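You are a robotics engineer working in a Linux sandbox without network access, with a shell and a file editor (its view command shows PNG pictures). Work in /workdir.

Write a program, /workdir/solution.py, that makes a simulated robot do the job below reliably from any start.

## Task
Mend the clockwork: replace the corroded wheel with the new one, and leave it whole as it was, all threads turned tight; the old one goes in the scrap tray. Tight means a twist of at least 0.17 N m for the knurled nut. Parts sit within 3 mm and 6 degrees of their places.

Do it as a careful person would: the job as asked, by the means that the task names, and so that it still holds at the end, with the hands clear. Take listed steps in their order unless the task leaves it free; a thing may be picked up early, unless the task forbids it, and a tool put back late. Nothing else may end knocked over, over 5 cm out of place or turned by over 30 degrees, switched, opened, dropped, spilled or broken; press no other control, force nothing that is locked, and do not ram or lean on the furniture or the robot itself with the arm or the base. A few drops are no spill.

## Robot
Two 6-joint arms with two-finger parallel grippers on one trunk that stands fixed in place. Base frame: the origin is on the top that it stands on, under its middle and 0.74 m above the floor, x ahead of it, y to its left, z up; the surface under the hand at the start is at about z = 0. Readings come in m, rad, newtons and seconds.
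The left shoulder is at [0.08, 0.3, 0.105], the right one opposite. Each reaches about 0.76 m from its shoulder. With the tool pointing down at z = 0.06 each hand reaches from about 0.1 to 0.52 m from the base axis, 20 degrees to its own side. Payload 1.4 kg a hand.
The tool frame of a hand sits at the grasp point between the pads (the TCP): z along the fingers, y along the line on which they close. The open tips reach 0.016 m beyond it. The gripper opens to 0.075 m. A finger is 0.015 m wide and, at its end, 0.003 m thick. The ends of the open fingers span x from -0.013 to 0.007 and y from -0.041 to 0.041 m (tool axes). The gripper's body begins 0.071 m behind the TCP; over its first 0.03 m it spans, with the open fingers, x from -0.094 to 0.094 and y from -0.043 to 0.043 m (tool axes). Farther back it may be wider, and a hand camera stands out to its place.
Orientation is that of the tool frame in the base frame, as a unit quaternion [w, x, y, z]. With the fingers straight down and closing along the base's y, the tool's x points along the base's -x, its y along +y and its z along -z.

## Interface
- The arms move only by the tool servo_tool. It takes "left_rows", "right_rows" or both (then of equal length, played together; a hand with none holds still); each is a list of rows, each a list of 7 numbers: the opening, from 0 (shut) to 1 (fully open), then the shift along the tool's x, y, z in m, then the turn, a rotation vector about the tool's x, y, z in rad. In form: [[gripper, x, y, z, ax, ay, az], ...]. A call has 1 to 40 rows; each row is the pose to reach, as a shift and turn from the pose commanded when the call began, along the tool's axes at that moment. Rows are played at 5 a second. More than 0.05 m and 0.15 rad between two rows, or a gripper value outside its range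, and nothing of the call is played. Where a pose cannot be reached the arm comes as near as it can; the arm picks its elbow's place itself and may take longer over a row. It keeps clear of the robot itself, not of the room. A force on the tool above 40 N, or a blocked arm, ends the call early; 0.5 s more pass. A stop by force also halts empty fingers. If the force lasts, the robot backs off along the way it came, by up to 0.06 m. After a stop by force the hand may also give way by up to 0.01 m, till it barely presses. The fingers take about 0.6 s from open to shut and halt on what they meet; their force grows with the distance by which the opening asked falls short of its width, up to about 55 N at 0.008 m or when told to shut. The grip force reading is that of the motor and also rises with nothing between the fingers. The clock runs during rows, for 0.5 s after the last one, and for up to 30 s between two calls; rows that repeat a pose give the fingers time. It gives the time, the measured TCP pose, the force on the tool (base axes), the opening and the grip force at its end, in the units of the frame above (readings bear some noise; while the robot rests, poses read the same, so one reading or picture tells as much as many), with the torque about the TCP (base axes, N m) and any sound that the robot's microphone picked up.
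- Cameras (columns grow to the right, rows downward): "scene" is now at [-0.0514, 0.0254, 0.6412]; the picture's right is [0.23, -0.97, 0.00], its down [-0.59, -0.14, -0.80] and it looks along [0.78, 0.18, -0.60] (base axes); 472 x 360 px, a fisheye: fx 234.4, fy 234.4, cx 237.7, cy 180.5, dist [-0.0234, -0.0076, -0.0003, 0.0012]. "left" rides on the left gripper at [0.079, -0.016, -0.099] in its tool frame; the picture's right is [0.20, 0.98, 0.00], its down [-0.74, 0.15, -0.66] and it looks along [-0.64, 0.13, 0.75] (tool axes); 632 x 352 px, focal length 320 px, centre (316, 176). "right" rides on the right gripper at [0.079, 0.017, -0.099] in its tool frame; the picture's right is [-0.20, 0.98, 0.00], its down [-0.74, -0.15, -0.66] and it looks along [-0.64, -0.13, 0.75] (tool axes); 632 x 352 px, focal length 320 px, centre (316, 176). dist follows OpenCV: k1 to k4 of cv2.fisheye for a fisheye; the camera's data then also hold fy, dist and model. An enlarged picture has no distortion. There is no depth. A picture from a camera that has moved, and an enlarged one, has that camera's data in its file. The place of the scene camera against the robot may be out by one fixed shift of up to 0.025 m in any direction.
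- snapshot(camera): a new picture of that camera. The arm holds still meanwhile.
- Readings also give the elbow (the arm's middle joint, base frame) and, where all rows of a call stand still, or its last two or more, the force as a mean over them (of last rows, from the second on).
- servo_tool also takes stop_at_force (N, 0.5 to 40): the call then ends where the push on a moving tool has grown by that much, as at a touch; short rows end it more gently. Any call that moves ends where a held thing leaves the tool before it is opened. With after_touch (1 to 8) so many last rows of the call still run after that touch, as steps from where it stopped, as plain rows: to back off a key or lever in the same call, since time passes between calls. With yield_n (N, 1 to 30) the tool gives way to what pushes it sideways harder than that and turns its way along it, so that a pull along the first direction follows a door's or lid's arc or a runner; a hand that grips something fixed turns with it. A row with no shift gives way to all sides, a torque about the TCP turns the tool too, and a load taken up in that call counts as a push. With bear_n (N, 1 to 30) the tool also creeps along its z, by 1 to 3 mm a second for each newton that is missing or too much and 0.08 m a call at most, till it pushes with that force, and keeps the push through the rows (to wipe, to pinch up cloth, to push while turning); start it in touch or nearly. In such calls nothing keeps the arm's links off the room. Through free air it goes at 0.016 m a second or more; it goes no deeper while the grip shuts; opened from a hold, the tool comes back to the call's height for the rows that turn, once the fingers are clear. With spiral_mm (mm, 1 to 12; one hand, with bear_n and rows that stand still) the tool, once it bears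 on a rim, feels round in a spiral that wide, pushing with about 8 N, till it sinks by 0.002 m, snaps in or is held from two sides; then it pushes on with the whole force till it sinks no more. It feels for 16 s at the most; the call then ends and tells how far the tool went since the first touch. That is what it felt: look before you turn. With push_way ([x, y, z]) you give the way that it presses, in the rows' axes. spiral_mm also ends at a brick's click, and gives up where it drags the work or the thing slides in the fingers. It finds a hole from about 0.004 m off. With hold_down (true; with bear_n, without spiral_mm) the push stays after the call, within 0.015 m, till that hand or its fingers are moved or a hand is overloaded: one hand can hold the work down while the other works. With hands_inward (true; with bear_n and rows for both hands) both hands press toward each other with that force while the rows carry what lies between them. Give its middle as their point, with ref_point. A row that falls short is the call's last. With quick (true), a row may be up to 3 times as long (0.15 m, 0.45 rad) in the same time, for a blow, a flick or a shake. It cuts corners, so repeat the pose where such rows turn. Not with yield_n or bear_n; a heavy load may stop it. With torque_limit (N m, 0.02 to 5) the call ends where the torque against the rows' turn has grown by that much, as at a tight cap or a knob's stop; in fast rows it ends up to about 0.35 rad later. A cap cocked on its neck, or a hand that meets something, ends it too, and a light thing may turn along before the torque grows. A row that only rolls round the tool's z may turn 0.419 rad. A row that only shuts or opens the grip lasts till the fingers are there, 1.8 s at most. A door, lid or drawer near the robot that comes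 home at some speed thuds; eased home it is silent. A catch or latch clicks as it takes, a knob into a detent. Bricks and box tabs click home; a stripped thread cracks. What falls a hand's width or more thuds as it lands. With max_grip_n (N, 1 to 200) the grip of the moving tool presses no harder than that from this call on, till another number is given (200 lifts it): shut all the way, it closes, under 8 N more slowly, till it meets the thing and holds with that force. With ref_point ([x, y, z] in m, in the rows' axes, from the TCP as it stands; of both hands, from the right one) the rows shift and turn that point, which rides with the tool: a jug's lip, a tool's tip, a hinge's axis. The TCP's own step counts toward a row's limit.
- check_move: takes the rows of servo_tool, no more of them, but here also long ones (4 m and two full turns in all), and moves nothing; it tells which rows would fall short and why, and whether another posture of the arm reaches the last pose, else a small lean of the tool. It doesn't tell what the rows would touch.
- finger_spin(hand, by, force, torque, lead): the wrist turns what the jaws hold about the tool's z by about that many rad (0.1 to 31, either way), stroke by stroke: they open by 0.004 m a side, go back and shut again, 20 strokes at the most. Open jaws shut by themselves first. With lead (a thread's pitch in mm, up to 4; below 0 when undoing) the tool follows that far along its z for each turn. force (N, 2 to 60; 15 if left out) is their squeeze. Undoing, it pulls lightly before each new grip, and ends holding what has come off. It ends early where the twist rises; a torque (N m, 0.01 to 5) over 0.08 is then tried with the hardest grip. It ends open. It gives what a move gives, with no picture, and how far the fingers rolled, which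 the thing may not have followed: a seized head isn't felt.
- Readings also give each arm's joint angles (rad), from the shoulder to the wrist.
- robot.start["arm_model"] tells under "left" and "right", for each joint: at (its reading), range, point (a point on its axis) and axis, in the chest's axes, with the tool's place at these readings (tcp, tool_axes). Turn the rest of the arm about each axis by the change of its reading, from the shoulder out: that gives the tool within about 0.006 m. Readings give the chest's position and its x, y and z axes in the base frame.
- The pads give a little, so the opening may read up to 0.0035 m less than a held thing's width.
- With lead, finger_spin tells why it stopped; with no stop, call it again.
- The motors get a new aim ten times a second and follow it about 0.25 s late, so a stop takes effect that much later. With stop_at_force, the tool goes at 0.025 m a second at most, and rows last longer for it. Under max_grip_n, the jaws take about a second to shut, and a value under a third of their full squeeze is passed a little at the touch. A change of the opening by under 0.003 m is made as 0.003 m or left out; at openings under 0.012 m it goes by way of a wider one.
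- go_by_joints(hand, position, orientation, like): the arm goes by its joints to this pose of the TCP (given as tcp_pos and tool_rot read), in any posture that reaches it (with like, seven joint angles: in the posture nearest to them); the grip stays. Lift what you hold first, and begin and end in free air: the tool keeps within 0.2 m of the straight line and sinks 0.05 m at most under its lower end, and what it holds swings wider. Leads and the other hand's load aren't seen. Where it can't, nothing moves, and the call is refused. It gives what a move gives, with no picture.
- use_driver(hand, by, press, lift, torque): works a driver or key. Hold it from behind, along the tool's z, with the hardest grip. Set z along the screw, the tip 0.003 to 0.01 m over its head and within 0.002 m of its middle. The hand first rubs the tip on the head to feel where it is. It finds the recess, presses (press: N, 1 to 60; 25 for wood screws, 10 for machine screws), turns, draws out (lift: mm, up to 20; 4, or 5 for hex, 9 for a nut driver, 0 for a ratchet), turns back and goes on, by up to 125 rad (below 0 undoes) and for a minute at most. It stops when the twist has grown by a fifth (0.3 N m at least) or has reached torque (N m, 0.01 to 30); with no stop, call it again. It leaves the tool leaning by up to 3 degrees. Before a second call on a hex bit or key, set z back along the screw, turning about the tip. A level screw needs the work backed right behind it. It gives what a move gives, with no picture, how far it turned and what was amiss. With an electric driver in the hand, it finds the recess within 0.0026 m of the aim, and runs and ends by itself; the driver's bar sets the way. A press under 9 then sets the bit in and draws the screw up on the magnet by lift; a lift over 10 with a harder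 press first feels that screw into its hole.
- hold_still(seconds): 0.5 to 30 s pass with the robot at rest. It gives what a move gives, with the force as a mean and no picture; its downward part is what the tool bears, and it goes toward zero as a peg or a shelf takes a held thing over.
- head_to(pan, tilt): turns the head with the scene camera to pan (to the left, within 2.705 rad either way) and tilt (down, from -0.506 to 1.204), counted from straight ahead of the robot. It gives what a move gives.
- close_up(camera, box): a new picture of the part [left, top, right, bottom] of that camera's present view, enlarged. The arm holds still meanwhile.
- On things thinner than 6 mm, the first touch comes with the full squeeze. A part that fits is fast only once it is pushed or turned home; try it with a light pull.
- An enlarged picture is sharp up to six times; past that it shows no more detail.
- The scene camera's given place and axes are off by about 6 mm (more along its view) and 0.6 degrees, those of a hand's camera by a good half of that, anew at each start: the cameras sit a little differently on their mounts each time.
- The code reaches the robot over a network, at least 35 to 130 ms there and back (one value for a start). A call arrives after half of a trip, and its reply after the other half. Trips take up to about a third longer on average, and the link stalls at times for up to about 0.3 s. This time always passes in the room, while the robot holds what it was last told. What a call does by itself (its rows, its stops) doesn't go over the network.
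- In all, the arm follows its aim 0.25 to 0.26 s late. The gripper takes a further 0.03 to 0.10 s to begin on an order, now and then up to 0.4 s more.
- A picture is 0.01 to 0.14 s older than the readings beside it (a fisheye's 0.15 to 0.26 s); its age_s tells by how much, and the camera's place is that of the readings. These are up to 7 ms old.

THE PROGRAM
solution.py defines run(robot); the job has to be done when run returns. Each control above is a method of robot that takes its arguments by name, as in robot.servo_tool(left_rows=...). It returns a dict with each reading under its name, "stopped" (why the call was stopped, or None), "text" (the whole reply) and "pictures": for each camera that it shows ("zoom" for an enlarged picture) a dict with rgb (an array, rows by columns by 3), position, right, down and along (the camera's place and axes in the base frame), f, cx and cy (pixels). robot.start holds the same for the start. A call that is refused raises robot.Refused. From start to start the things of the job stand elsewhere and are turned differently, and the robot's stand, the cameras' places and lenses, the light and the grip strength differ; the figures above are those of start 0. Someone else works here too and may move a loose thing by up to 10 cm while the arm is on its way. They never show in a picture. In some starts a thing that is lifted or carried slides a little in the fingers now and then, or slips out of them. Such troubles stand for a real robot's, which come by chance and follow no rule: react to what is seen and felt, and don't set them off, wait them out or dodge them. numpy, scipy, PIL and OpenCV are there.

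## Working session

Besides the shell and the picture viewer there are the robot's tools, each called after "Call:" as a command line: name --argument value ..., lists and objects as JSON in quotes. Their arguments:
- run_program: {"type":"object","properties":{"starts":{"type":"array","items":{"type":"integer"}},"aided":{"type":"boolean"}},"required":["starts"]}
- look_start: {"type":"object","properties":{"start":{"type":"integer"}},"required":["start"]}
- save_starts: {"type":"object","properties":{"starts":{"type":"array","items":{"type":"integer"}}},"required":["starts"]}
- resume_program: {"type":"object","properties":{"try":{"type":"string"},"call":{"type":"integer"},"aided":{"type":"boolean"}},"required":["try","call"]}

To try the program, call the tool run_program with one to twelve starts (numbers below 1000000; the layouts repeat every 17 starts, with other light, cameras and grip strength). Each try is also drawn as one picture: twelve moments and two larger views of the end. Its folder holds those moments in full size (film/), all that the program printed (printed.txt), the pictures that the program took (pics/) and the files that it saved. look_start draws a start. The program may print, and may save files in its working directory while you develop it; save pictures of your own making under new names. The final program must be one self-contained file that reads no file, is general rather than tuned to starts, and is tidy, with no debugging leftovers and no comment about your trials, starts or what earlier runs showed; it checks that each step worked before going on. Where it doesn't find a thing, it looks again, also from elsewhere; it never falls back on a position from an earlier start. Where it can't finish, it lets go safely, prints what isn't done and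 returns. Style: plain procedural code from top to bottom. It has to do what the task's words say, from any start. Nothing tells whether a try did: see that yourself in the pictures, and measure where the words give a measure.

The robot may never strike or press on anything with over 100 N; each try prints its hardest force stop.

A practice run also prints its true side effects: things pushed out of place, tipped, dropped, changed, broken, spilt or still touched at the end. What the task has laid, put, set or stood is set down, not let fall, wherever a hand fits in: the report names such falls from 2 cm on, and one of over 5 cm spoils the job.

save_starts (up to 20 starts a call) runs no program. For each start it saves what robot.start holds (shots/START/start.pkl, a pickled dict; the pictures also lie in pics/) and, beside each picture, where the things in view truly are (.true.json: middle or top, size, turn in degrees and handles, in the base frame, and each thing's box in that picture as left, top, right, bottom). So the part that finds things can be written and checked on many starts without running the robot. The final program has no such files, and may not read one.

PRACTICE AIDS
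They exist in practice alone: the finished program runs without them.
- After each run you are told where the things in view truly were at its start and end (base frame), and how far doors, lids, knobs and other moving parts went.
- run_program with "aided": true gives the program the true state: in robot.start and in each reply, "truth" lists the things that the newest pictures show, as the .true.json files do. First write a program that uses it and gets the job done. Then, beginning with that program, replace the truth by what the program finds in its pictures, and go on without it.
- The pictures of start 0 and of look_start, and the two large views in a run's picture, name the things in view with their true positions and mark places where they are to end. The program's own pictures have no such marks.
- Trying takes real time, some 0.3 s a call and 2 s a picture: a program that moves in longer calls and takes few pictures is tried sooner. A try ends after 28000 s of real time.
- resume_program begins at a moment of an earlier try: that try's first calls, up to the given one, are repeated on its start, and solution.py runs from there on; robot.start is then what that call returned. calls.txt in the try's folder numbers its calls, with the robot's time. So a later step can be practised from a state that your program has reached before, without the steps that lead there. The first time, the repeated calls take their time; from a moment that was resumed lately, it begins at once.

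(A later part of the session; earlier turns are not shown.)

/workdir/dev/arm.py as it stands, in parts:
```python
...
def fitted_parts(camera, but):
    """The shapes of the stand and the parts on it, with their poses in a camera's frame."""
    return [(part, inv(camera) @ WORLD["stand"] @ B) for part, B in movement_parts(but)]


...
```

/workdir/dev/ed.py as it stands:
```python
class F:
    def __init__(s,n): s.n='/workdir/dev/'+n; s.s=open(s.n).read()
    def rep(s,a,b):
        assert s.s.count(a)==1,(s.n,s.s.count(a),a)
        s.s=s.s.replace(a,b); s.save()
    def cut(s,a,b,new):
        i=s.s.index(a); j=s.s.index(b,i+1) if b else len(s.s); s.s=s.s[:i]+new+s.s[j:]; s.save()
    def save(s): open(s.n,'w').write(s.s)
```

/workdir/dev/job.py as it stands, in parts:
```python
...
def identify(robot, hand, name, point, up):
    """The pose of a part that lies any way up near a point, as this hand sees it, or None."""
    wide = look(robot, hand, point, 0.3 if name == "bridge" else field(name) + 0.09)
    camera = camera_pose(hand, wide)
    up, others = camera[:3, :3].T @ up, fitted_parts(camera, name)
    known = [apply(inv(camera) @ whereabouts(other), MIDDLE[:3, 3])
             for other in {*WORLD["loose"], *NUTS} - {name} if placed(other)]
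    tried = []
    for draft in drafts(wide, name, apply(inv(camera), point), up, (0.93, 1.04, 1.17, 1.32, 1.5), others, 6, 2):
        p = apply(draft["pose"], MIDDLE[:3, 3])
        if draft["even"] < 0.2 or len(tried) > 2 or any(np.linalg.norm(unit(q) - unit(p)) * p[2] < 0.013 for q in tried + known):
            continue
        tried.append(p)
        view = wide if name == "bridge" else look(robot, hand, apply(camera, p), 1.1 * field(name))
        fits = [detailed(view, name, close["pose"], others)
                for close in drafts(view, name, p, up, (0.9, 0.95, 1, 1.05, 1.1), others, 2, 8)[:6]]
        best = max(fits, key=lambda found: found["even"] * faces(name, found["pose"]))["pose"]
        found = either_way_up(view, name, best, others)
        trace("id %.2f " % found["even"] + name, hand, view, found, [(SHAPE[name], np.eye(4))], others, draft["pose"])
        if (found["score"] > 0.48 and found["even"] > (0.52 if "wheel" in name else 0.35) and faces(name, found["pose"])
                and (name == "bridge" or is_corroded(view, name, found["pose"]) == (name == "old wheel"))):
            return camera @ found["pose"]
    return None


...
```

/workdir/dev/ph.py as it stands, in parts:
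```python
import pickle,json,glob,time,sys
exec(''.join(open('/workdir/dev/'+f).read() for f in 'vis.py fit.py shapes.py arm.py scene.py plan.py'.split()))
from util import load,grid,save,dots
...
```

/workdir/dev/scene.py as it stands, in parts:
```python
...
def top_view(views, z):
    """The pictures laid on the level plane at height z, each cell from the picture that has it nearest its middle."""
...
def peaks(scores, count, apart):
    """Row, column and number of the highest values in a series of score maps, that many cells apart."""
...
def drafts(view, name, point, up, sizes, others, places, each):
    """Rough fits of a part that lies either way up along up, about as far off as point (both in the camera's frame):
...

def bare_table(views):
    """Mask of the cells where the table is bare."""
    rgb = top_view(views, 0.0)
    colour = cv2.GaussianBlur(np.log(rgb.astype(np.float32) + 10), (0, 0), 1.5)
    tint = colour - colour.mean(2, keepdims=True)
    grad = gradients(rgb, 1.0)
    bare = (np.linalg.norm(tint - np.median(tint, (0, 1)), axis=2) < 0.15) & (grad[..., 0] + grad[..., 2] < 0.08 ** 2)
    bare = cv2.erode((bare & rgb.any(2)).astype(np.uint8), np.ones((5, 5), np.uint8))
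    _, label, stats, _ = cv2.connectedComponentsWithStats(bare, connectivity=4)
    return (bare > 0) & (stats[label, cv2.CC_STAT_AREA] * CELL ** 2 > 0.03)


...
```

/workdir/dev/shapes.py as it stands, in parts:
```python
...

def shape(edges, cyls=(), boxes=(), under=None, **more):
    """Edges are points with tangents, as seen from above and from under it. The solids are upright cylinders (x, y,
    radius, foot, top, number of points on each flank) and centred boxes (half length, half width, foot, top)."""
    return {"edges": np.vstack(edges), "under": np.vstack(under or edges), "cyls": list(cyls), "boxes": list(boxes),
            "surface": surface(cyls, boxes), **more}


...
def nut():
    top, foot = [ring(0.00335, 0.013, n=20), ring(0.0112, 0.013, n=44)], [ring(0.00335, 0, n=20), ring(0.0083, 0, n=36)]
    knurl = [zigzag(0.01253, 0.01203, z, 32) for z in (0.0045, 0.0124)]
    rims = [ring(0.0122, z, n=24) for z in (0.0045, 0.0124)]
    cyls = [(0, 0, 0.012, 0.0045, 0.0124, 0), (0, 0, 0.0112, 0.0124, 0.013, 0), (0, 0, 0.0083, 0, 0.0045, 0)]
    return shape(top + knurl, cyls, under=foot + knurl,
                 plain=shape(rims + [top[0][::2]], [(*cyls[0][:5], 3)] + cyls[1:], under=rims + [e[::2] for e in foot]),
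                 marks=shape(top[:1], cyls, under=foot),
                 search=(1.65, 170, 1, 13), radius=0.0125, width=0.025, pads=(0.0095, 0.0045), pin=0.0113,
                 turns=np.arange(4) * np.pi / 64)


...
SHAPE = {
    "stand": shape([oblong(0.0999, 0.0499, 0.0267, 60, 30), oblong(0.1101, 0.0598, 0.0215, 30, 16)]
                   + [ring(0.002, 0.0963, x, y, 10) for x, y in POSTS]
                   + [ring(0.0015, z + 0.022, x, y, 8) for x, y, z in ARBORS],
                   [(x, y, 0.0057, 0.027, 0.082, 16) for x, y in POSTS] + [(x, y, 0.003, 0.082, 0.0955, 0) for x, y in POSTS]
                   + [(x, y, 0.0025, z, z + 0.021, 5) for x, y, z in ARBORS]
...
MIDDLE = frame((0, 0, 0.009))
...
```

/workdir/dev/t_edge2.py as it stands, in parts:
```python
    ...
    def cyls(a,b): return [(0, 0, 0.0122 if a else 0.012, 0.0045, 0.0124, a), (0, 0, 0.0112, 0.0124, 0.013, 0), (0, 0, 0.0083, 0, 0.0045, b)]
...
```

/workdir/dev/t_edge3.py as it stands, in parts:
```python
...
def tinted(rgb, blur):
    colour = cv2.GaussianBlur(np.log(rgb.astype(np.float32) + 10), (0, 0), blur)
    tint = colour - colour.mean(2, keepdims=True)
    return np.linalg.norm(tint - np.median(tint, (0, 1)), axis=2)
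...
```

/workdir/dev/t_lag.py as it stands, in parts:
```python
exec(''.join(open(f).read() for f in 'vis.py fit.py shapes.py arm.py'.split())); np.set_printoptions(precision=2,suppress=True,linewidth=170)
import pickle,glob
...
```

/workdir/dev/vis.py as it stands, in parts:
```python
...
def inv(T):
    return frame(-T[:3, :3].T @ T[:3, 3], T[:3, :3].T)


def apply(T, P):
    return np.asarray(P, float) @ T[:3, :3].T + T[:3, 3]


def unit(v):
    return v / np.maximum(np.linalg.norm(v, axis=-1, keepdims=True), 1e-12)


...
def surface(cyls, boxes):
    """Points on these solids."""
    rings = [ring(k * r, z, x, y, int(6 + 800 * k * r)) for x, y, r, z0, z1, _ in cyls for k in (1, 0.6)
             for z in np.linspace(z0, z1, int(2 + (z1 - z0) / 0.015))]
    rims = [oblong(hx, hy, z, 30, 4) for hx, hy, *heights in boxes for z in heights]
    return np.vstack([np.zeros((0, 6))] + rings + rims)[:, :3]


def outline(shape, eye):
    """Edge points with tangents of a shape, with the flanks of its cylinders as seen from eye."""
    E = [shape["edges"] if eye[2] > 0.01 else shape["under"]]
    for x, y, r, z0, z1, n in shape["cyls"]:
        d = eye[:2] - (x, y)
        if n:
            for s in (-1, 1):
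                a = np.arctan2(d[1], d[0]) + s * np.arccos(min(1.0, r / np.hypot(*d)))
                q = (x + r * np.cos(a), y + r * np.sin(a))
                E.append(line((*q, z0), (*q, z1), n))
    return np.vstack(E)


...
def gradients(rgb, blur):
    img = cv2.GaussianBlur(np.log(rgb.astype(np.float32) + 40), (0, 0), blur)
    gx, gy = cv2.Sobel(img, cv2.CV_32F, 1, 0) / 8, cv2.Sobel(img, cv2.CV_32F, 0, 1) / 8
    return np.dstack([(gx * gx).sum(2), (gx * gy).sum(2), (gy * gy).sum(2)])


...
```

```bash
cd /workdir/dev; python3 - <<'EOF'
from ed import F
f=F('vis.py')
f.rep('''    for x, y, r, z0, z1, n in shape["cyls"]:
        d = eye[:2] - (x, y)''','''    for x, y, r, z0, z1, n in shape["cyls"] + (shape["edge on"] if abs(unit(eye)[2]) < 0.35 else []):
        d = eye[:2] - (x, y)''')
f=F('shapes.py')
f.rep('''def shape(edges, cyls=(), boxes=(), under=None, **more):''','''def shape(edges, cyls=(), boxes=(), under=None, edge_on=(), **more):''')
f.rep('''(half length, half width, foot, top)."""''','''(half length, half width, foot, top).
    The flanks of the cylinders edge_on count only when the shape is seen edge on."""''')
f.rep('''            "surface": surface(cyls, boxes), **more}''','''            "edge on": list(edge_on), "surface": surface(cyls, boxes), **more}''')
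f.rep('''    return shape(top + knurl, cyls, under=foot + knurl,
''','''    return shape(top + knurl, cyls, under=foot + knurl, edge_on=[(0, 0, 0.0124, 0.0045, 0.0124, 12), (*cyls[2][:5], 6)],
''')
f=F('scene.py')
f.rep('''def bare_table(views):
    """Mask of the cells where the table is bare."""
    rgb = top_view(views, 0.0)
    colour = cv2.GaussianBlur(np.log(rgb.astype(np.float32) + 10), (0, 0), 1.5)
    tint = colour - colour.mean(2, keepdims=True)
    grad = gradients(rgb, 1.0)
    bare = (np.linalg.norm(tint - np.median(tint, (0, 1)), axis=2) < 0.15) & (grad[..., 0] + grad[..., 2] < 0.08 ** 2)
''','''def tinted(rgb):
    """How much the colour differs, at each pixel, from that of most of the picture."""
    colour = cv2.GaussianBlur(np.log(rgb.astype(np.float32) + 10), (0, 0), 1.5)
    tint = colour - colour.mean(2, keepdims=True)
    return np.linalg.norm(tint - np.median(tint, (0, 1)), axis=2)


def lone_spots(view, name, point, up):
    """Where a coloured spot of a part's size lies by itself, level with point (all in the camera's frame)."""
    size, spots = view["f"] * SHAPE[name]["radius"] / point[2], np.float32(tinted(view["rgb"]) > 0.3)
    alone = cv2.GaussianBlur(spots, (0, 0), 0.5 * size) - 1.5 * cv2.GaussianBlur(spots, (0, 0), 1.5 * size)
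    rays = [np.r_[((j, i) - view["c"]) / view["f"], 1] for i, j, _ in peaks([alone], 2, int(2 * size)) if alone[i, j] > 0.33]
    return [ray * (up @ point) / (up @ ray) for ray in rays]


def bare_table(views):
    """Mask of the cells where the table is bare."""
    rgb = top_view(views, 0.0)
    grad = gradients(rgb, 1.0)
    bare = (tinted(rgb) < 0.15) & (grad[..., 0] + grad[..., 2] < 0.08 ** 2)
''')
f=F('job.py')
f.rep('''    up, others = camera[:3, :3].T @ up, fitted_parts(camera, name)
''','''    point, up, others = apply(inv(camera), point), camera[:3, :3].T @ up, fitted_parts(camera, name)
''')
f.cut('''    tried = []
    for draft in drafts(wide''','''            continue
        tried.append(p)''','''    likely = [(apply(draft["pose"], MIDDLE[:3, 3]), 3)
              for draft in drafts(wide, name, point, up, (0.93, 1.04, 1.17, 1.32, 1.5), others, 6, 2) if draft["even"] > 0.2]
    tried = []
    for p, limit in likely + [(p, 5) for p in lone_spots(wide, name, point, up)]:
        if len(tried) >= limit or any(np.linalg.norm(unit(q) - unit(p)) * p[2] < 0.013 for q in tried + known):
''')
f.rep('others, draft["pose"])','others, best)')
EOF
grep -n "def surface" -A12 vis.py | head -20; grep -n '"cyls"' *.py | grep -v "^e1\|^t_\|^ba"; ls ../runs/042_start193/ck_59*; ./rs /workdir/runs/042_start193/ck_594_search_second.pkl
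```

```text
88:def surface(cyls, boxes):
89-    """Points on these solids."""
90-    rings = [ring(k * r, z, x, y, int(6 + 800 * k * r)) for x, y, r, z0, z1, _ in cyls for k in (1, 0.6)
91-             for z in np.linspace(z0, z1, int(2 + (z1 - z0) / 0.015))]
92-    rims = [oblong(hx, hy, z, 30, 4) for hx, hy, *heights in boxes for z in heights]
93-    return np.vstack([np.zeros((0, 6))] + rings + rims)[:, :3]
94-
95-
96-def outline(shape, eye):
97-    """Edge points with tangents of a shape, with the flanks of its cylinders as seen from eye."""
98-    E = [shape["edges"] if eye[2] > 0.01 else shape["under"]]
99-    for x, y, r, z0, z1, n in shape["cyls"] + (shape["edge on"] if abs(unit(eye)[2]) < 0.35 else []):
100-        d = eye[:2] - (x, y)
shapes.py:19:    return {"edges": np.vstack(edges), "under": np.vstack(under or edges), "cyls": list(cyls), "boxes": list(boxes),
vis.py:99:    for x, y, r, z0, z1, n in shape["cyls"] + (shape["edge on"] if abs(unit(eye)[2]) < 0.35 else []):
vis.py:114:    for x, y, r, z0, z1, _ in shape["cyls"]:
../runs/042_start193/ck_594_search_second.pkl
```

```bash
cd /workdir; ls; ls dev; head -c 600 solution.py; grep -n "lone_spots\|tinted\|edge_on" dev/*.py | head -30
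```

```text
__pycache__
dev
dev_old1
dev_old2
dev_old3
dev_old4
dev_old5
dev_old6
dev_old7
final_036.py
final_041.py
pics
runs
shots
solution.py
start0
T005.pkl
arm.py
ba0.py
ba1.py
ba2.py
ba3.py
base.py
dbg.py
e1.py
e10.py
e11.py
e12.py
e13.py
e14.py
e15.py
e16.py
e17.py
e2.py
e3.py
e4.py
e5.py
e6.py
e7.py
e8.py
e9.py
ed.py
err.py
err2.py
fing.py
fit.py
full.py
inj.py
job.py
kin.py
lg.py
mk
mkf
mont.py
ph.py
plan.py
rs
scene.py
shapes.py
t_aud.py
t_d.py
t_diff.py
t_drag.py
t_edge.py
t_edge2.py
t_edge3.py
t_false.py
t_flip.py
t_hand.py
t_lag.py
t_nut.py
t_nut2.py
t_nut3.py
t_nut4.py
t_nut5.py
t_one.py
t_plan.py
t_reach.py
t_scene.py
t_set.py
t_spot.py
t_top.py
t_under.py
t_x.py
t_y.py
t_z.py
util.py
vis.py
"""Mend the clockwork: take the movement apart down to the corroded wheel, scrap that, and build it up with the new one.

The head finds the stand, the tray and the bare places on the table. The hands' cameras fit edge models of the stand and
of the parts to their pictures, which tells both where the parts are and how far the soft arms are from their readings.
The program keeps a record of where each part is, and always does the step that is due by that record; so a part that
has been moved or has slipped away is searched for, and the work goes on from there.
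"""
from collections import Countedev/job.py:205:    for p, limit in likely + [(p, 5) for p in lone_spots(wide, name, point, up)]:
dev/scene.py:129:def tinted(rgb):
dev/scene.py:136:def lone_spots(view, name, point, up):
dev/scene.py:138:    size, spots = view["f"] * SHAPE[name]["radius"] / point[2], np.float32(tinted(view["rgb"]) > 0.3)
dev/scene.py:148:    bare = (tinted(rgb) < 0.15) & (grad[..., 0] + grad[..., 2] < 0.08 ** 2)
dev/shapes.py:15:def shape(edges, cyls=(), boxes=(), under=None, edge_on=(), **more):
dev/shapes.py:18:    The flanks of the cylinders edge_on count only when the shape is seen edge on."""
dev/shapes.py:20:            "edge on": list(edge_on), "surface": surface(cyls, boxes), **more}
dev/shapes.py:51:    return shape(top + knurl, cyls, under=foot + knurl, edge_on=[(0, 0, 0.0124, 0.0045, 0.0124, 12), (*cyls[2][:5], 6)],
dev/t_edge3.py:2:def tinted(rgb, blur):
dev/t_edge3.py:6:def lone_spots(view, name, point, up):
dev/t_edge3.py:8:    spots = np.float32(tinted(view["rgb"], 1.5) > 0.3)
dev/t_edge3.py:20:    m=np.uint8(40+160*(tinted(v['rgb'],1.0)>0.3)); w=dict(v); w['rgb']=np.dstack([m]*3); w['grad']=gradients(w['rgb'],1.0); return w
dev/t_edge3.py:25:        p,a=lone_spots(v,name,Q,up); z=crop(v,p,1.1*field(name))
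```

Call:
resume_program --try "042_start193" --call 594

```text
start 193: the program ran to its end; ended at 1014 s after 144 calls; force stops 0; side effects: none; picture: runs/043_start193/film.png
truly, at the start (base frame, m): movement stand middle [0.3, -0.017, 0.048], turned -82.0 degrees; spring barrel middle [0.307, 0.025, 0.043], turned -82.0 degrees; third wheel middle [0.31, -0.039, 0.059], turned -82.0 degrees; escape wheel middle [0.298, -0.071, 0.066], turned -82.0 degrees; new wheel middle [0.176, -0.239, 0.014], turned 113.0 degrees; dial bridge middle [0.3, -0.017, 0.09], turned -82.0 degrees; knurled nut middle [0.288, 0.071, 0.091], turned -82.0 degrees; knurled nut middle [0.312, -0.104, 0.091], turned -82.0 degrees; corroded wheel middle [0.287, -0.009, 0.052], turned -82.0 degrees; movement scrap top [0.445, 0.28, 0.004], turned -90.0 degrees; scrap tray middle [0.445, 0.28, 0.011], turned -90.0 degrees; peg board middle [0.291, -0.27, 0.012], turned -116.0 degrees; dinner candle middle [0.45, 0.45, 0.038], turned -90.0 degrees; short candle cup middle [0.34, 0.465, 0.018], turned -90.0 degrees; dinner candle middle [0.45, 0.51, 0.038], turned -90.0 degrees; lens board middle [0.35, -0.51, 0.037], turned 0.0 degrees
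truly, at the end (base frame, m): movement stand middle [0.3, -0.016, 0.048], turned -82.0 degrees; spring barrel middle [0.307, 0.025, 0.043], turned -82.0 degrees; third wheel middle [0.31, -0.039, 0.059], turned 124.0 degrees; escape wheel middle [0.299, -0.07, 0.066], turned -22.0 degrees; new wheel middle [0.287, -0.009, 0.052], turned 172.0 degrees; dial bridge middle [0.301, -0.017, 0.09], turned -82.0 degrees; knurled nut middle [0.288, 0.071, 0.091], turned -70.0 degrees; knurled nut middle [0.313, -0.104, 0.091], turned 18.0 degrees; corroded wheel middle [0.445, 0.286, 0.017], turned -32.0 degrees; movement scrap top [0.445, 0.28, 0.004], turned -90.0 degrees; eye hood middle [0.249, -0.51, 0.031], turned 0.0 degrees; drip pan middle [0.24, 0.461, 0.005], turned -90.0 degrees; dividing fin middle [0.24, -0.65, 0.03], turned -90.0 degrees; lens board middle [0.35, -0.51, 0.037], turned 0.0 degrees; short candle cup middle [0.34, 0.465, 0.018], turned -90.0 degrees; short candle cup middle [0.34, 0.54, 0.018], turned -90.0 degrees
second nut: it is not where it was
Done.
```

```bash
cd /workdir; ls runs/043_start193 | head -30; cut -c1-200 runs/043_start193/trace.txt | head -60; cat runs/043_start193/printed.txt | head
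```

```text
calls.txt
ck_0_search_second.pkl
ck_133_inspect_whole.pkl
ck_17_put_back_second.pkl
ck_43_search_second.pkl
ck_56_put_back_second.pkl
film
film.png
log.pkl
pics
printed.txt
solution.py
trace.txt
v001.jpg
v001.pkl
v002.jpg
v002.pkl
v003.jpg
v003.pkl
v004.jpg
v004.pkl
v005.jpg
v005.pkl
v006.jpg
v006.pkl
v007.jpg
v007.pkl
v008.jpg
v008.pkl
v009.jpg
[0 0s] ===== search second nut 0
[9 814s] v001 head stand  s 0.61 n 885 d [1.1 1.5 0.4] [   0.8   -0.3 -178.1]
[9 814s] audit first nut 0.65 54
[9 814s] audit bridge 0.78 181
[9 814s] audit escape wheel 0.57 122
[9 814s] audit third wheel 0.63 43
[9 814s] audit new wheel 0.55 169
[9 814s] search second nut last [ 0.2802 -0.1186  0.139 ] suspects [[0.27, 0.66], [0.212, 0.66], [0.18, 0.588], [0.313, 0.002], [0.326, 0.658], [0.145, 0.66], [0.401, -0.114], [0.246, 0.554], [0.188, 
[10 814s] check_move every row is in reach
[13 823s] v002 id 0.07 second nut right s 0.30 n 104 d [-0.4 -0.9  0.5] [-0.2  0.9 -0.6]
[14 823s] check_move every row is in reach
[17 829s] v003 id 0.40 second nut right s 0.52 n 263 d [5.6 0.1 0.7] [-0.2  0.9  3.4]
[17 829s] found second nut [ 0.4023 -0.108   0.0142  1.1776  1.0522 -0.3495] stand [ 0.3001 -0.0112  0.      0.      0.     -1.4291] tray [0.4479 0.2876]
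[17 829s] ===== put_back second nut 0
[18 829s] check_move every row is in reach
[18 829s] take second nut right [-0.0124  0.      0.0157 -2.4117  0.6462 -1.4293] aside 1.57
[21 839s] v004 second nut  s 0.57 n 265 d [ 2.1 -0.9 -0.9] [-0.2  0.4 11.9]
[23 842s] v005 second nut  s 0.69 n 263 d [ 0.3 -0.4 -1.7] [ 0.1 -0.2  0.3]
[25 844s] v006 second nut  s 0.73 n 262 d [ 0.4  1.  -0.4] [-0.   0.1 11.3]
[27 845s] v007 second nut  s 0.75 n 259 d [-0.2 -0.1 -0. ] [-0.1 -0.  -0. ]
[29 848s] shut on second nut right stand-frame [123.6  93.3  18.7] lag [ 1.3 -1.3 -0.4] tilt [-9.  26.4] q6 -1.83 M [ 0.   -0.02 -0.04] w 0.0237
[31 849s] v008 second nut  s 0.83 n 175 d [ 0.2 -0.2  0.4] [0.3 0.3 1.5]
[32 850s] unsuited second nut right [-0.0118 -0.      0.0144 -2.0919  1.0845 -1.2493] [('right', 0.0, np.float64(0.0)), ('right', 0.15, np.float64(0.0)), ('right', 0.3, np.float64(0.0)), ('right', 0.4
[34 854s] v009 second nut  s 0.80 n 176 d [ 0.2 -0.2 -0.3] [-0.6 -0.4 -0.1]
[36 857s] servo_tool the right forearm leant on something, up to 7 N
[36 857s] down right stand-frame [185.3  27.4  22.8] lag [ 2.3 -1.3  5.3] tilt [-23.8  10.7] q6 0.42 M [-0.03  0.1   0.  ] w 0.0237
[40 860s] v010 second nut  s 0.32 n 260 d [-2.8  4.4 -1.4] [-2.1 -5.4 11. ]
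[40 860s] MISHAP second nut it is not where it was
[43 866s] ===== search second nut 1
[52 867s] v011 head stand  s 0.61 n 885 d [1.1 1.5 0.4] [   0.8   -0.3 -178.1]
[52 867s] audit first nut 0.65 54
[52 867s] audit bridge 0.78 181
[52 867s] audit escape wheel 0.57 122
[52 867s] audit third wheel 0.62 43
[52 867s] audit new wheel 0.56 169
[52 867s] search second nut last [ 0.3569 -0.1924  0.0042] suspects [[0.266, 0.66], [0.182, 0.588], [0.209, 0.66], [0.313, 0.002], [0.322, 0.658], [0.514, -0.135], [0.226, -0.54], [0.569, -0.15], [0.1
[53 867s] check_move every row is in reach
[56 875s] v012 id 0.73 second nut right s 0.82 n 265 d [-0.1  0.   0. ] [ 0.1  0.5 11. ]
[56 875s] found second nut [ 0.3619 -0.195  -0.0024 -0.006   0.0085  1.0928] stand [ 0.3001 -0.0112  0.      0.      0.     -1.4291] tray [0.4478 0.2875]
[56 875s] ===== put_back second nut 1
[57 875s] check_move every row is in reach
[57 875s] take second nut right [-0.002   0.      0.0195  1.9125  2.4924 -0.    ] aside -0.55
[59 885s] v013 second nut  s 0.66 n 264 d [-0.7 -0.4 -0.5] [-0.8 -0.3 -0. ]
[61 888s] v014 second nut  s 0.80 n 263 d [ 0.6 -0.3  0.9] [ 0.8  0.1 -0.1]
[63 890s] v015 second nut  s 0.77 n 263 d [0.3 0.5 0.6] [ 0.  -0.2 11.3]
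[65 891s] v016 second nut  s 0.71 n 263 d [0.2 0.4 0.3] [ 0.  -0.  11.3]
[66 892s] shut on second nut right stand-frame [189.3  34.5  18.3] lag [0.7 0.7 0.2] tilt [ 0.  -0.2] q6 0.40 M [-0.01  0.04 -0.01] w 0.0233
[68 894s] v017 second nut  s 0.86 n 174 d [-0.2 -0.2 -0.3] [-0.   0.2  0.2]
[71 896s] v018 second nut  s 0.74 n 173 d [0.1 0.3 0.3] [ 0.3 -0.1 11.2]
[72 896s] v019 stand right s 0.59 n 591 d [ 1.5  1.1 -0.8] [-0.3  0.  -0.2]
[74 898s] v020 second nut  s 0.73 n 173 d [ 0. -0. -0.] [-0.  -0.1 11.3]
[75 898s] v021 stand right s 0.57 n 550 d [-0.   0.2 -0.1] [ 0.   0.  -0.1]
[75 898s] thread second nut above 14.9 off 2.6 [ 0.8 -2.4] [-0.  0. -0.] lag [-0.8  2.5  3.8]
[81 902s] v022 second nut  s 0.72 n 173 d [0. 0. 0.] [-0.  0.  0.]
[82 902s] v023 stand right s 0.53 n 518 d [-0.5 -0.1 -0.1] [-0.2  0.1  0.1]
[82 902s] thread second nut above 6.3 off 1.2 [-0.9  0.8] [ 0.  0. -0.] lag [ 0.6  0.3 -0.2]
[85 905s] v024 second nut  s 0.73 n 174 d [0. 0. 0.] [ 0.1 -0.  11.2]
[86 905s] v025 stand right s 0.55 n 516 d [-0.8 -0.4  0. ] [-0.1  0.   0.1]
[86 905s] thread second nut above 2.8 off 0.8 [-0.2  0.7] [ 0.  0. -0.] lag [ 1.5 -0.7 -0.8]
[88 906s] v026 second nut  s 0.72 n 174 d [0.2 0.1 0.2] [ 0.2 -0.1  0.1]
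second nut: it is not where it was
Done.
```

```bash
cd /workdir; sed -n 1,5p runs/043_start193/calls.txt | cut -c1-250; grep -n "leant" -r runs/0{36,40,41,42,43}*/trace.txt | cut -c1-200
```

```text
1 1.1 s servo_tool
2 3.9 s servo_tool
3 4.7 s servo_tool
4 7.5 s servo_tool
5 8.9 s head_to
runs/042_start193/trace.txt:734:[1222 2357s] servo_tool the right forearm leant on something, up to 12 N
runs/042_start193/trace.txt:736:[1223 2359s] servo_tool the right forearm leant on something, up to 9 N
runs/043_start193/trace.txt:25:[36 857s] servo_tool the right forearm leant on something, up to 7 Ngrep: runs/036*/trace.txt: No such file or directory
```

```bash
cd /workdir/dev; ./mkf; wc -l ../solution.py; cp ../solution.py ../final_044.py; sed -n 1,330p ../solution.py
```

```text
unused functions set()
unknown names set()
unused constants set() lines 2011 longest 131
2011 ../solution.py
"""Mend the clockwork: take the movement apart down to the corroded wheel, scrap that, and build it up with the new one.

The head finds the stand, the tray and the bare places on the table. The hands' cameras fit edge models of the stand and
of the parts to their pictures, which tells both where the parts are and how far the soft arms are from their readings.
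The program keeps a record of where each part is, and always does the step that is due by that record; so a part that
has been moved or has slipped away is searched for, and the work goes on from there.
"""
from collections import Counter
from itertools import islice, product

import cv2
import numpy as np
from scipy.spatial.transform import Rotation


# ---------------------------------------------------------------- poses (4 by 4 matrices) and outlines

def frame(p=(0, 0, 0), R=None):
    T = np.eye(4)
    T[:3, 3] = p
    if R is not None:
        T[:3, :3] = R
    return T


def rot(v):
    return cv2.Rodrigues(np.asarray(v, float))[0]


def rotvec(R):
    return Rotation.from_matrix(R).as_rotvec()


def flat(x, y, z, yaw=0.0):
    return frame((x, y, z), rot((0, 0, yaw)))


def inv(T):
    return frame(-T[:3, :3].T @ T[:3, 3], T[:3, :3].T)


def apply(T, P):
    return np.asarray(P, float) @ T[:3, :3].T + T[:3, 3]


def unit(v):
    return v / np.maximum(np.linalg.norm(v, axis=-1, keepdims=True), 1e-12)


def tipping(a, b):
    """The least rotation that takes the direction a to the direction b."""
    return rot(unit(np.cross(a, b)) * np.arccos(np.clip(np.dot(a, b), -1, 1)))


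def twist(d):
    return frame(d[:3], rot(d[3:]))


def untwist(T):
    return np.r_[T[:3, 3], rotvec(T[:3, :3])]


def ring(r, z, x=0.0, y=0.0, n=40):
    """Edge points on a level circle. Each row of edge points holds a point and its tangent."""
    a = (np.arange(n) + 0.5) * 2 * np.pi / n
    c, s, o = np.cos(a), np.sin(a), np.zeros(n)
    return np.c_[x + r * c, y + r * s, o + z, -s, c, o]


def line(a, b, n):
    a, b = np.array(a, float), np.array(b, float)
    t = (np.arange(n)[:, None] + 0.5) / n
    return np.c_[a + t * (b - a), np.tile(unit(b - a), (n, 1))]


def oblong(hx, hy, z, nx, ny):
    return np.vstack([line((-hx, s * hy, z), (hx, s * hy, z), nx) for s in (-1, 1)]
                     + [line((s * hx, -hy, z), (s * hx, hy, z), ny) for s in (-1, 1)])


def zigzag(r0, r1, z, count):
    a = np.arange(2 * count + 1) * np.pi / count
    r = np.resize((r0, r1), len(a))
    corners = np.c_[r * np.cos(a), r * np.sin(a), np.full(len(a), z)]
    return np.vstack([line(p, q, 2) for p, q in zip(corners, corners[1:])])


def surface(cyls, boxes):
    """Points on these solids."""
    rings = [ring(k * r, z, x, y, int(6 + 800 * k * r)) for x, y, r, z0, z1, _ in cyls for k in (1, 0.6)
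             for z in np.linspace(z0, z1, int(2 + (z1 - z0) / 0.015))]
    rims = [oblong(hx, hy, z, 30, 4) for hx, hy, *heights in boxes for z in heights]
    return np.vstack([np.zeros((0, 6))] + rings + rims)[:, :3]


def outline(shape, eye):
    """Edge points with tangents of a shape, with the flanks of its cylinders as seen from eye."""
    E = [shape["edges"] if eye[2] > 0.01 else shape["under"]]
    for x, y, r, z0, z1, n in shape["cyls"] + (shape["edge on"] if abs(unit(eye)[2]) < 0.35 else []):
        d = eye[:2] - (x, y)
        if n:
            for s in (-1, 1):
                a = np.arctan2(d[1], d[0]) + s * np.arccos(min(1.0, r / np.hypot(*d)))
                q = (x + r * np.cos(a), y + r * np.sin(a))
                E.append(line((*q, z0), (*q, z1), n))
    return np.vstack(E)


def hidden(P, eye, shape, grow):
    """Which of the points P the solids of a shape, grown by that much, hide from eye."""
    D = eye - P
    D[np.abs(D) < 1e-9] = 1e-9
    out = np.zeros(len(P), bool)
    for x, y, r, z0, z1, _ in shape["cyls"]:
        ta, tb = (z0 - grow - P[:, 2]) / D[:, 2], (z1 + grow - P[:, 2]) / D[:, 2]
        q = P[:, :2] - (x, y)
        a, b = (D[:, :2] ** 2).sum(1), (q * D[:, :2]).sum(1)
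        disc = b * b - a * ((q * q).sum(1) - (r + grow) ** 2)
        w = np.sqrt(np.maximum(disc, 0))
        lo = np.maximum(np.maximum(np.minimum(ta, tb), (-b - w) / a), 0)
        hi = np.minimum(np.minimum(np.maximum(ta, tb), (-b + w) / a), 1)
        out |= (disc > 0) & (lo < hi)
    for hx, hy, z0, z1 in shape["boxes"]:
        ta = (np.array([-hx, -hy, z0]) - grow - P) / D
        tb = (np.array([hx, hy, z1]) + grow - P) / D
        out |= np.maximum(np.minimum(ta, tb).max(1), 0) < np.minimum(np.maximum(ta, tb).min(1), 1)
    return out


# ---------------------------------------------------------------- fitting outlines to a picture

def gradients(rgb, blur):
    img = cv2.GaussianBlur(np.log(rgb.astype(np.float32) + 40), (0, 0), blur)
    gx, gy = cv2.Sobel(img, cv2.CV_32F, 1, 0) / 8, cv2.Sobel(img, cv2.CV_32F, 0, 1) / 8
    return np.dstack([(gx * gx).sum(2), (gx * gy).sum(2), (gy * gy).sum(2)])


def view_of(pic):
    """A picture with its camera's pose and its colour gradients."""
    grad = gradients(pic["rgb"], 1.0)
    R = Rotation.from_matrix(np.array([pic["right"], pic["down"], pic["along"]]).T).as_matrix()
    return {"rgb": pic["rgb"], "grad": grad, "f": pic["f"], "c": np.array([pic["cx"], pic["cy"]]) - 0.5,
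            "grain": max(np.sqrt(np.percentile(grad[..., 0] + grad[..., 2], 40)), 0.003),
            "pose": frame(pic["position"], R), "free": np.ones(grad.shape[:2], np.uint8)}


def shrunk_view(view, scale):
    """A smaller view that keeps only the edges which were crisp, and so not those of shadows."""
    def shrink(image):
        return cv2.resize(image, None, fx=scale, fy=scale, interpolation=cv2.INTER_AREA)
    grad = gradients(shrink(view["rgb"]), 0.7)
    crisp = np.maximum(view["grad"][..., 0] + view["grad"][..., 2] - max(3 * view["grain"], 0.012) ** 2, 0) * view["free"]
    crisp = cv2.GaussianBlur(shrink(np.float32(crisp)), (0, 0), 0.7) * np.float32(2 / scale)
    return {"grad": grad * np.minimum(crisp / (grad[..., 0] + grad[..., 2] + 1e-9), 1)[..., None], "grain": 0.01,
            "f": view["f"] * scale, "c": (view["c"] + 0.5) * scale - 0.5, "free": shrink(view["free"])}


def pixels(view, Q):
    return Q[..., :2] / np.maximum(Q[..., 2:], 1e-3) * view["f"] + view["c"]


def in_sight(view, E, T, blockers):
    """Mask of the edge points E (frame T in the camera) that lie in the picture and are not hidden."""
    Q = apply(T, E[:, :3])
    u = np.round(pixels(view, Q)).astype(int)
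    h, w = view["free"].shape
    ok = (Q[:, 2] > 0.02) & (u[:, 0] > 2) & (u[:, 0] < w - 3) & (u[:, 1] > 2) & (u[:, 1] < h - 3)
    ok[ok] = view["free"][u[ok, 1], u[ok, 0]] > 0
    for shape, B, grow in blockers:
        Bi = inv(B)
        ok[ok] = ~hidden(apply(Bi, Q[ok]), Bi[:3, 3], shape, grow)
    return ok


def normals(view, E, T):
    """The edge points E at T: in the camera's frame, as pixels, and their normals in the picture."""
    Q = apply(T, E[:, :3])
    u = pixels(view, Q)
    t = unit(pixels(view, Q + 1e-4 * E[:, 3:] @ T[:3, :3].T) - u)
    return Q, u, np.c_[-t[:, 1], t[:, 0]]


def edge_peaks(view, u, n, reach):
    """Offsets and strengths of the picture's edges along the normals n through the pixels u."""
    s = np.arange(-reach - 1, reach + 2, dtype=np.float32)
    at = (u[:, None] + s[None, :, None] * n[:, None]).astype(np.float32)
    g = cv2.remap(view["grad"], at[..., 0], at[..., 1], cv2.INTER_LINEAR)
    free = cv2.remap(view["free"], at[..., 0], at[..., 1], cv2.INTER_NEAREST)
    nx, ny = n[:, :1], n[:, 1:]
    across = np.maximum(g[..., 0] * nx * nx + 2 * g[..., 1] * nx * ny + g[..., 2] * ny * ny, 1e-12)
    aligned = np.clip((across / (g[..., 0] + g[..., 2] + 1e-12) - 0.7) / 0.2, 0, 1)
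    m = np.sqrt(across)
    a, b, c = m[:, :-2], m[:, 1:-1], m[:, 2:]
    peak = (b > a) & (b >= c) & (free[:, 1:-1] > 0)
    offset = s[1:-1] + np.clip(0.5 * (a - c) / np.minimum(a - 2 * b + c, -1e-9), -0.5, 0.5)
    q = (b / (3 * view["grain"])) ** 3
    return offset, peak * aligned[:, 1:-1] * q / (1 + q)


def spread(shift, turn):
    """Covariance of a pose from the standard deviations of its shift (m) and its turn (degrees)."""
    return np.diag(np.r_[np.ones(3) * shift, np.radians(np.ones(3) * turn)] ** 2)


def along_ray(T, shift, C):
    """The covariance C of the pose T in a camera's frame, widened by a shift along the line of sight."""
    ray = np.r_[unit(inv(T)[:3, 3]), 0, 0, 0]
    return C + shift ** 2 * np.outer(ray, ray)


def seen_edges(view, parts, T, others):
    """Visible edge points, in the frame T, of the parts (shape, pose in T); others (shape, pose) only hide."""
    eye = inv(T)[:3, 3]
    E = []
    for part, B in parts:
        e = outline(part, apply(inv(B), eye))
        E.append(np.c_[apply(B, e[:, :3]), e[:, 3:] @ B[:3, :3].T])
    E = np.vstack(E)
    blockers = [(part, T @ B, -0.0003) for part, B in parts] + [(part, B, 0.0005) for part, B in others]
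    return E[in_sight(view, E, T, blockers)]


def settle(view, E, T0, C, d, blurs):
    """Draw the edges E, at T0 twisted by d, onto the picture's edges. C is the prior covariance of d."""
    Ci = np.linalg.inv(C)
    for blur in blurs:
        T = T0 @ twist(d)
        Q, u, n = normals(view, E, T)
        offset, strength = edge_peaks(view, u, n, int(2.5 * blur + 2))
        g = view["f"] / Q[:, 2:] * np.c_[n, -(n * Q[:, :2]).sum(1, keepdims=True) / Q[:, 2:]] @ T0[:3, :3]
        J = np.c_[g, np.cross(E[:, :3] @ rot(d[3:]).T, g)]
        step = np.zeros(6)
        for _ in range(4):
            w = strength * np.exp(-0.5 * ((offset - (J @ step)[:, None]) / blur) ** 2)
            total = w.sum(1)
            y = (w * offset).sum(1) / (total + 1e-9)
            JW = J.T * (total / (total + 0.3) / (2 * blur) ** 2)
            H = JW @ J + Ci
            step = np.linalg.solve(H, JW @ y - Ci @ d)
        d = d + step
    hits = (strength * np.exp(-0.5 * ((offset - (J @ step)[:, None]) / max(blur, 1.0)) ** 2)).max(1)
    return d, np.linalg.inv(H), hits


def fit(view, parts, T0, C, others=(), tries=8, turns=(0.0,)):
    """Best pose in the camera's frame of a group of parts that is expected at T0 with covariance C. Its score is the
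    share of the edge points that the picture bears out, and even is that share in the weakest direction."""
    rng = np.random.default_rng(1)
    root = np.linalg.cholesky(C)
    fine = 1.0 if view["f"] < 700 else 1.5
    best = {"pose": T0, "cov": C, "score": 0.0, "even": 0.0, "count": 0, "merit": -np.inf}
    for turn in turns:
        Tk = T0 @ flat(0, 0, 0, turn)
        turned = np.kron(np.eye(2), rot((0, 0, -turn)))
        Ck = turned @ C @ turned.T
        E = seen_edges(view, parts, Tk, others)
        if len(E) < 12:
            continue
        u = pixels(view, apply(Tk, E[:, :3]))
        starts = [np.zeros(6)] + [turned @ root @ rng.normal(size=6) for _ in range(max(tries - 1, 6))]
        wander = np.mean([np.abs(pixels(view, apply(Tk @ twist(d), E[:, :3])) - u).mean() for d in starts[1:]])
        ladder = [b * fine for b in (8, 6, 4, 3, 2, 1.4) if b * fine < 1.5 * wander] + [fine]
        for k, d in enumerate(starts[:tries]):
            d = settle(view, E[::2] if len(E) > 200 else E, Tk, Ck, d, ladder[min(k % 3, len(ladder) - 1):])[0]
            E1 = seen_edges(view, parts, Tk @ twist(d), others)
            if len(E1) < 12:
                continue
            d, cov, hits = settle(view, E1, Tk, Ck, d, [fine, 0.7 * fine])
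            merit = hits.sum() / (len(hits) + 10) - 0.002 * d @ np.linalg.solve(Ck, d) - 0.03 * (turn == np.pi)
            if merit > best["merit"]:
                n = normals(view, E1, Tk @ twist(d))[2]
                even = np.linalg.eigvals(np.linalg.solve(n.T @ n + 2 * np.eye(2), n.T * hits @ n)).real.min()
                best = {"pose": Tk @ twist(d), "cov": cov, "score": hits.mean(), "even": even, "count": len(hits),
                        "merit": merit}
    return best


# ---------------------------------------------------------------- the parts (metres, each in its own frame)

# Where the parts sit in the frame of the stand, whose x runs along the bridge toward the escape wheel.
SEAT = {"barrel": (-0.040, 0.012, 0.032), "old wheel": (-0.009, -0.0121, 0.039), "new wheel": (-0.009, -0.0121, 0.039),
        "third wheel": (0.0234, 0.0062, 0.046), "escape wheel": (0.0532, -0.0093, 0.053), "bridge": (0.0, 0.0, 0.082),
        "first nut": (-0.088, 0.0, 0.085), "second nut": (0.088, 0.0, 0.085)}
NUTS = ("first nut", "second nut")
PITCH, THREAD = 0.001, 0.0068
POSTS = [SEAT[name][:2] for name in NUTS]
ARBORS = [SEAT[name] for name in ("new wheel", "third wheel", "escape wheel")]


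def shape(edges, cyls=(), boxes=(), under=None, edge_on=(), **more):
    """Edges are points with tangents, as seen from above and from under it. The solids are upright cylinders (x, y,
    radius, foot, top, number of points on each flank) and centred boxes (half length, half width, foot, top).
    The flanks of the cylinders edge_on count only when the shape is seen edge on."""
    return {"edges": np.vstack(edges), "under": np.vstack(under or edges), "cyls": list(cyls), "boxes": list(boxes),
            "edge on": list(edge_on), "surface": surface(cyls, boxes), **more}


def disc(r, z, teeth, holes, circle=0.0, hole=0.0, saw=False):
    """The edges of a wheel's teeth, and of the holes that stand on a circle within them."""
    def at(k, depth):
        return (r - depth) * np.cos(2 * np.pi * k / teeth), (r - depth) * np.sin(2 * np.pi * k / teeth), z
    edges = [ring(hole, z, circle * np.cos(a), circle * np.sin(a), int(8 + 2400 * hole))
             for a in np.linspace(0, 2 * np.pi, holes, endpoint=False)]
    for k in range(teeth):
        edges += ([line(at(k + 0.2, 0), at(k + 1, 0.0021), 3)] if saw else
                  [line(at(k + 0.15, 0), at(k + 0.45, 0), 1), line(at(k + 0.6, 0.0021), at(k + 1, 0.0021), 1)])
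    return edges


def wheel(r, teeth, holes, *more):
    hub = [ring(0.007, 0.025, n=24), ring(0.0028, 0.025, n=12)]
    pinion = [ring(0.0062, 0, n=20), ring(0.0027, 0, n=12)]
    cyls = [(0, 0, r - 0.0012, 0.008, 0.011, 0), (0, 0, 0.007, 0.011, 0.025, 6), (0, 0, 0.006, 0, 0.008, 0)]
    return shape(hub + disc(r, 0.011, teeth, holes, *more), cyls, under=pinion + disc(r, 0.008, teeth, holes, *more),
                 plain=shape([hub[0][::2], ring(r - 0.001, 0.011)], cyls, under=[pinion[0][::2], ring(r - 0.001, 0.008)]),
                 marks=shape(hub, [(*c[:5], 0) for c in cyls], under=pinion),
                 search=(1.1, 130, 1, 15), radius=r, width=0.014, pads=(0.0195, 0.0002), pin=0.022,
                 turns=np.arange(0, 2 * np.pi / np.gcd(teeth, holes), 0.13))


def nut():
    top, foot = [ring(0.00335, 0.013, n=20), ring(0.0112, 0.013, n=44)], [ring(0.00335, 0, n=20), ring(0.0083, 0, n=36)]
    knurl = [zigzag(0.01253, 0.01203, z, 32) for z in (0.0045, 0.0124)]
    rims = [ring(0.0122, z, n=24) for z in (0.0045, 0.0124)]
    cyls = [(0, 0, 0.012, 0.0045, 0.0124, 0), (0, 0, 0.0112, 0.0124, 0.013, 0), (0, 0, 0.0083, 0, 0.0045, 0)]
    return shape(top + knurl, cyls, under=foot + knurl, edge_on=[(0, 0, 0.0124, 0.0045, 0.0124, 12), (*cyls[2][:5], 6)],
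                 plain=shape(rims + [top[0][::2]], [(*cyls[0][:5], 3)] + cyls[1:], under=rims + [e[::2] for e in foot]),
                 marks=shape(top[:1], cyls, under=foot),
                 search=(1.65, 170, 1, 13), radius=0.0125, width=0.025, pads=(0.0095, 0.0045), pin=0.0113,
                 turns=np.arange(4) * np.pi / 64)
```

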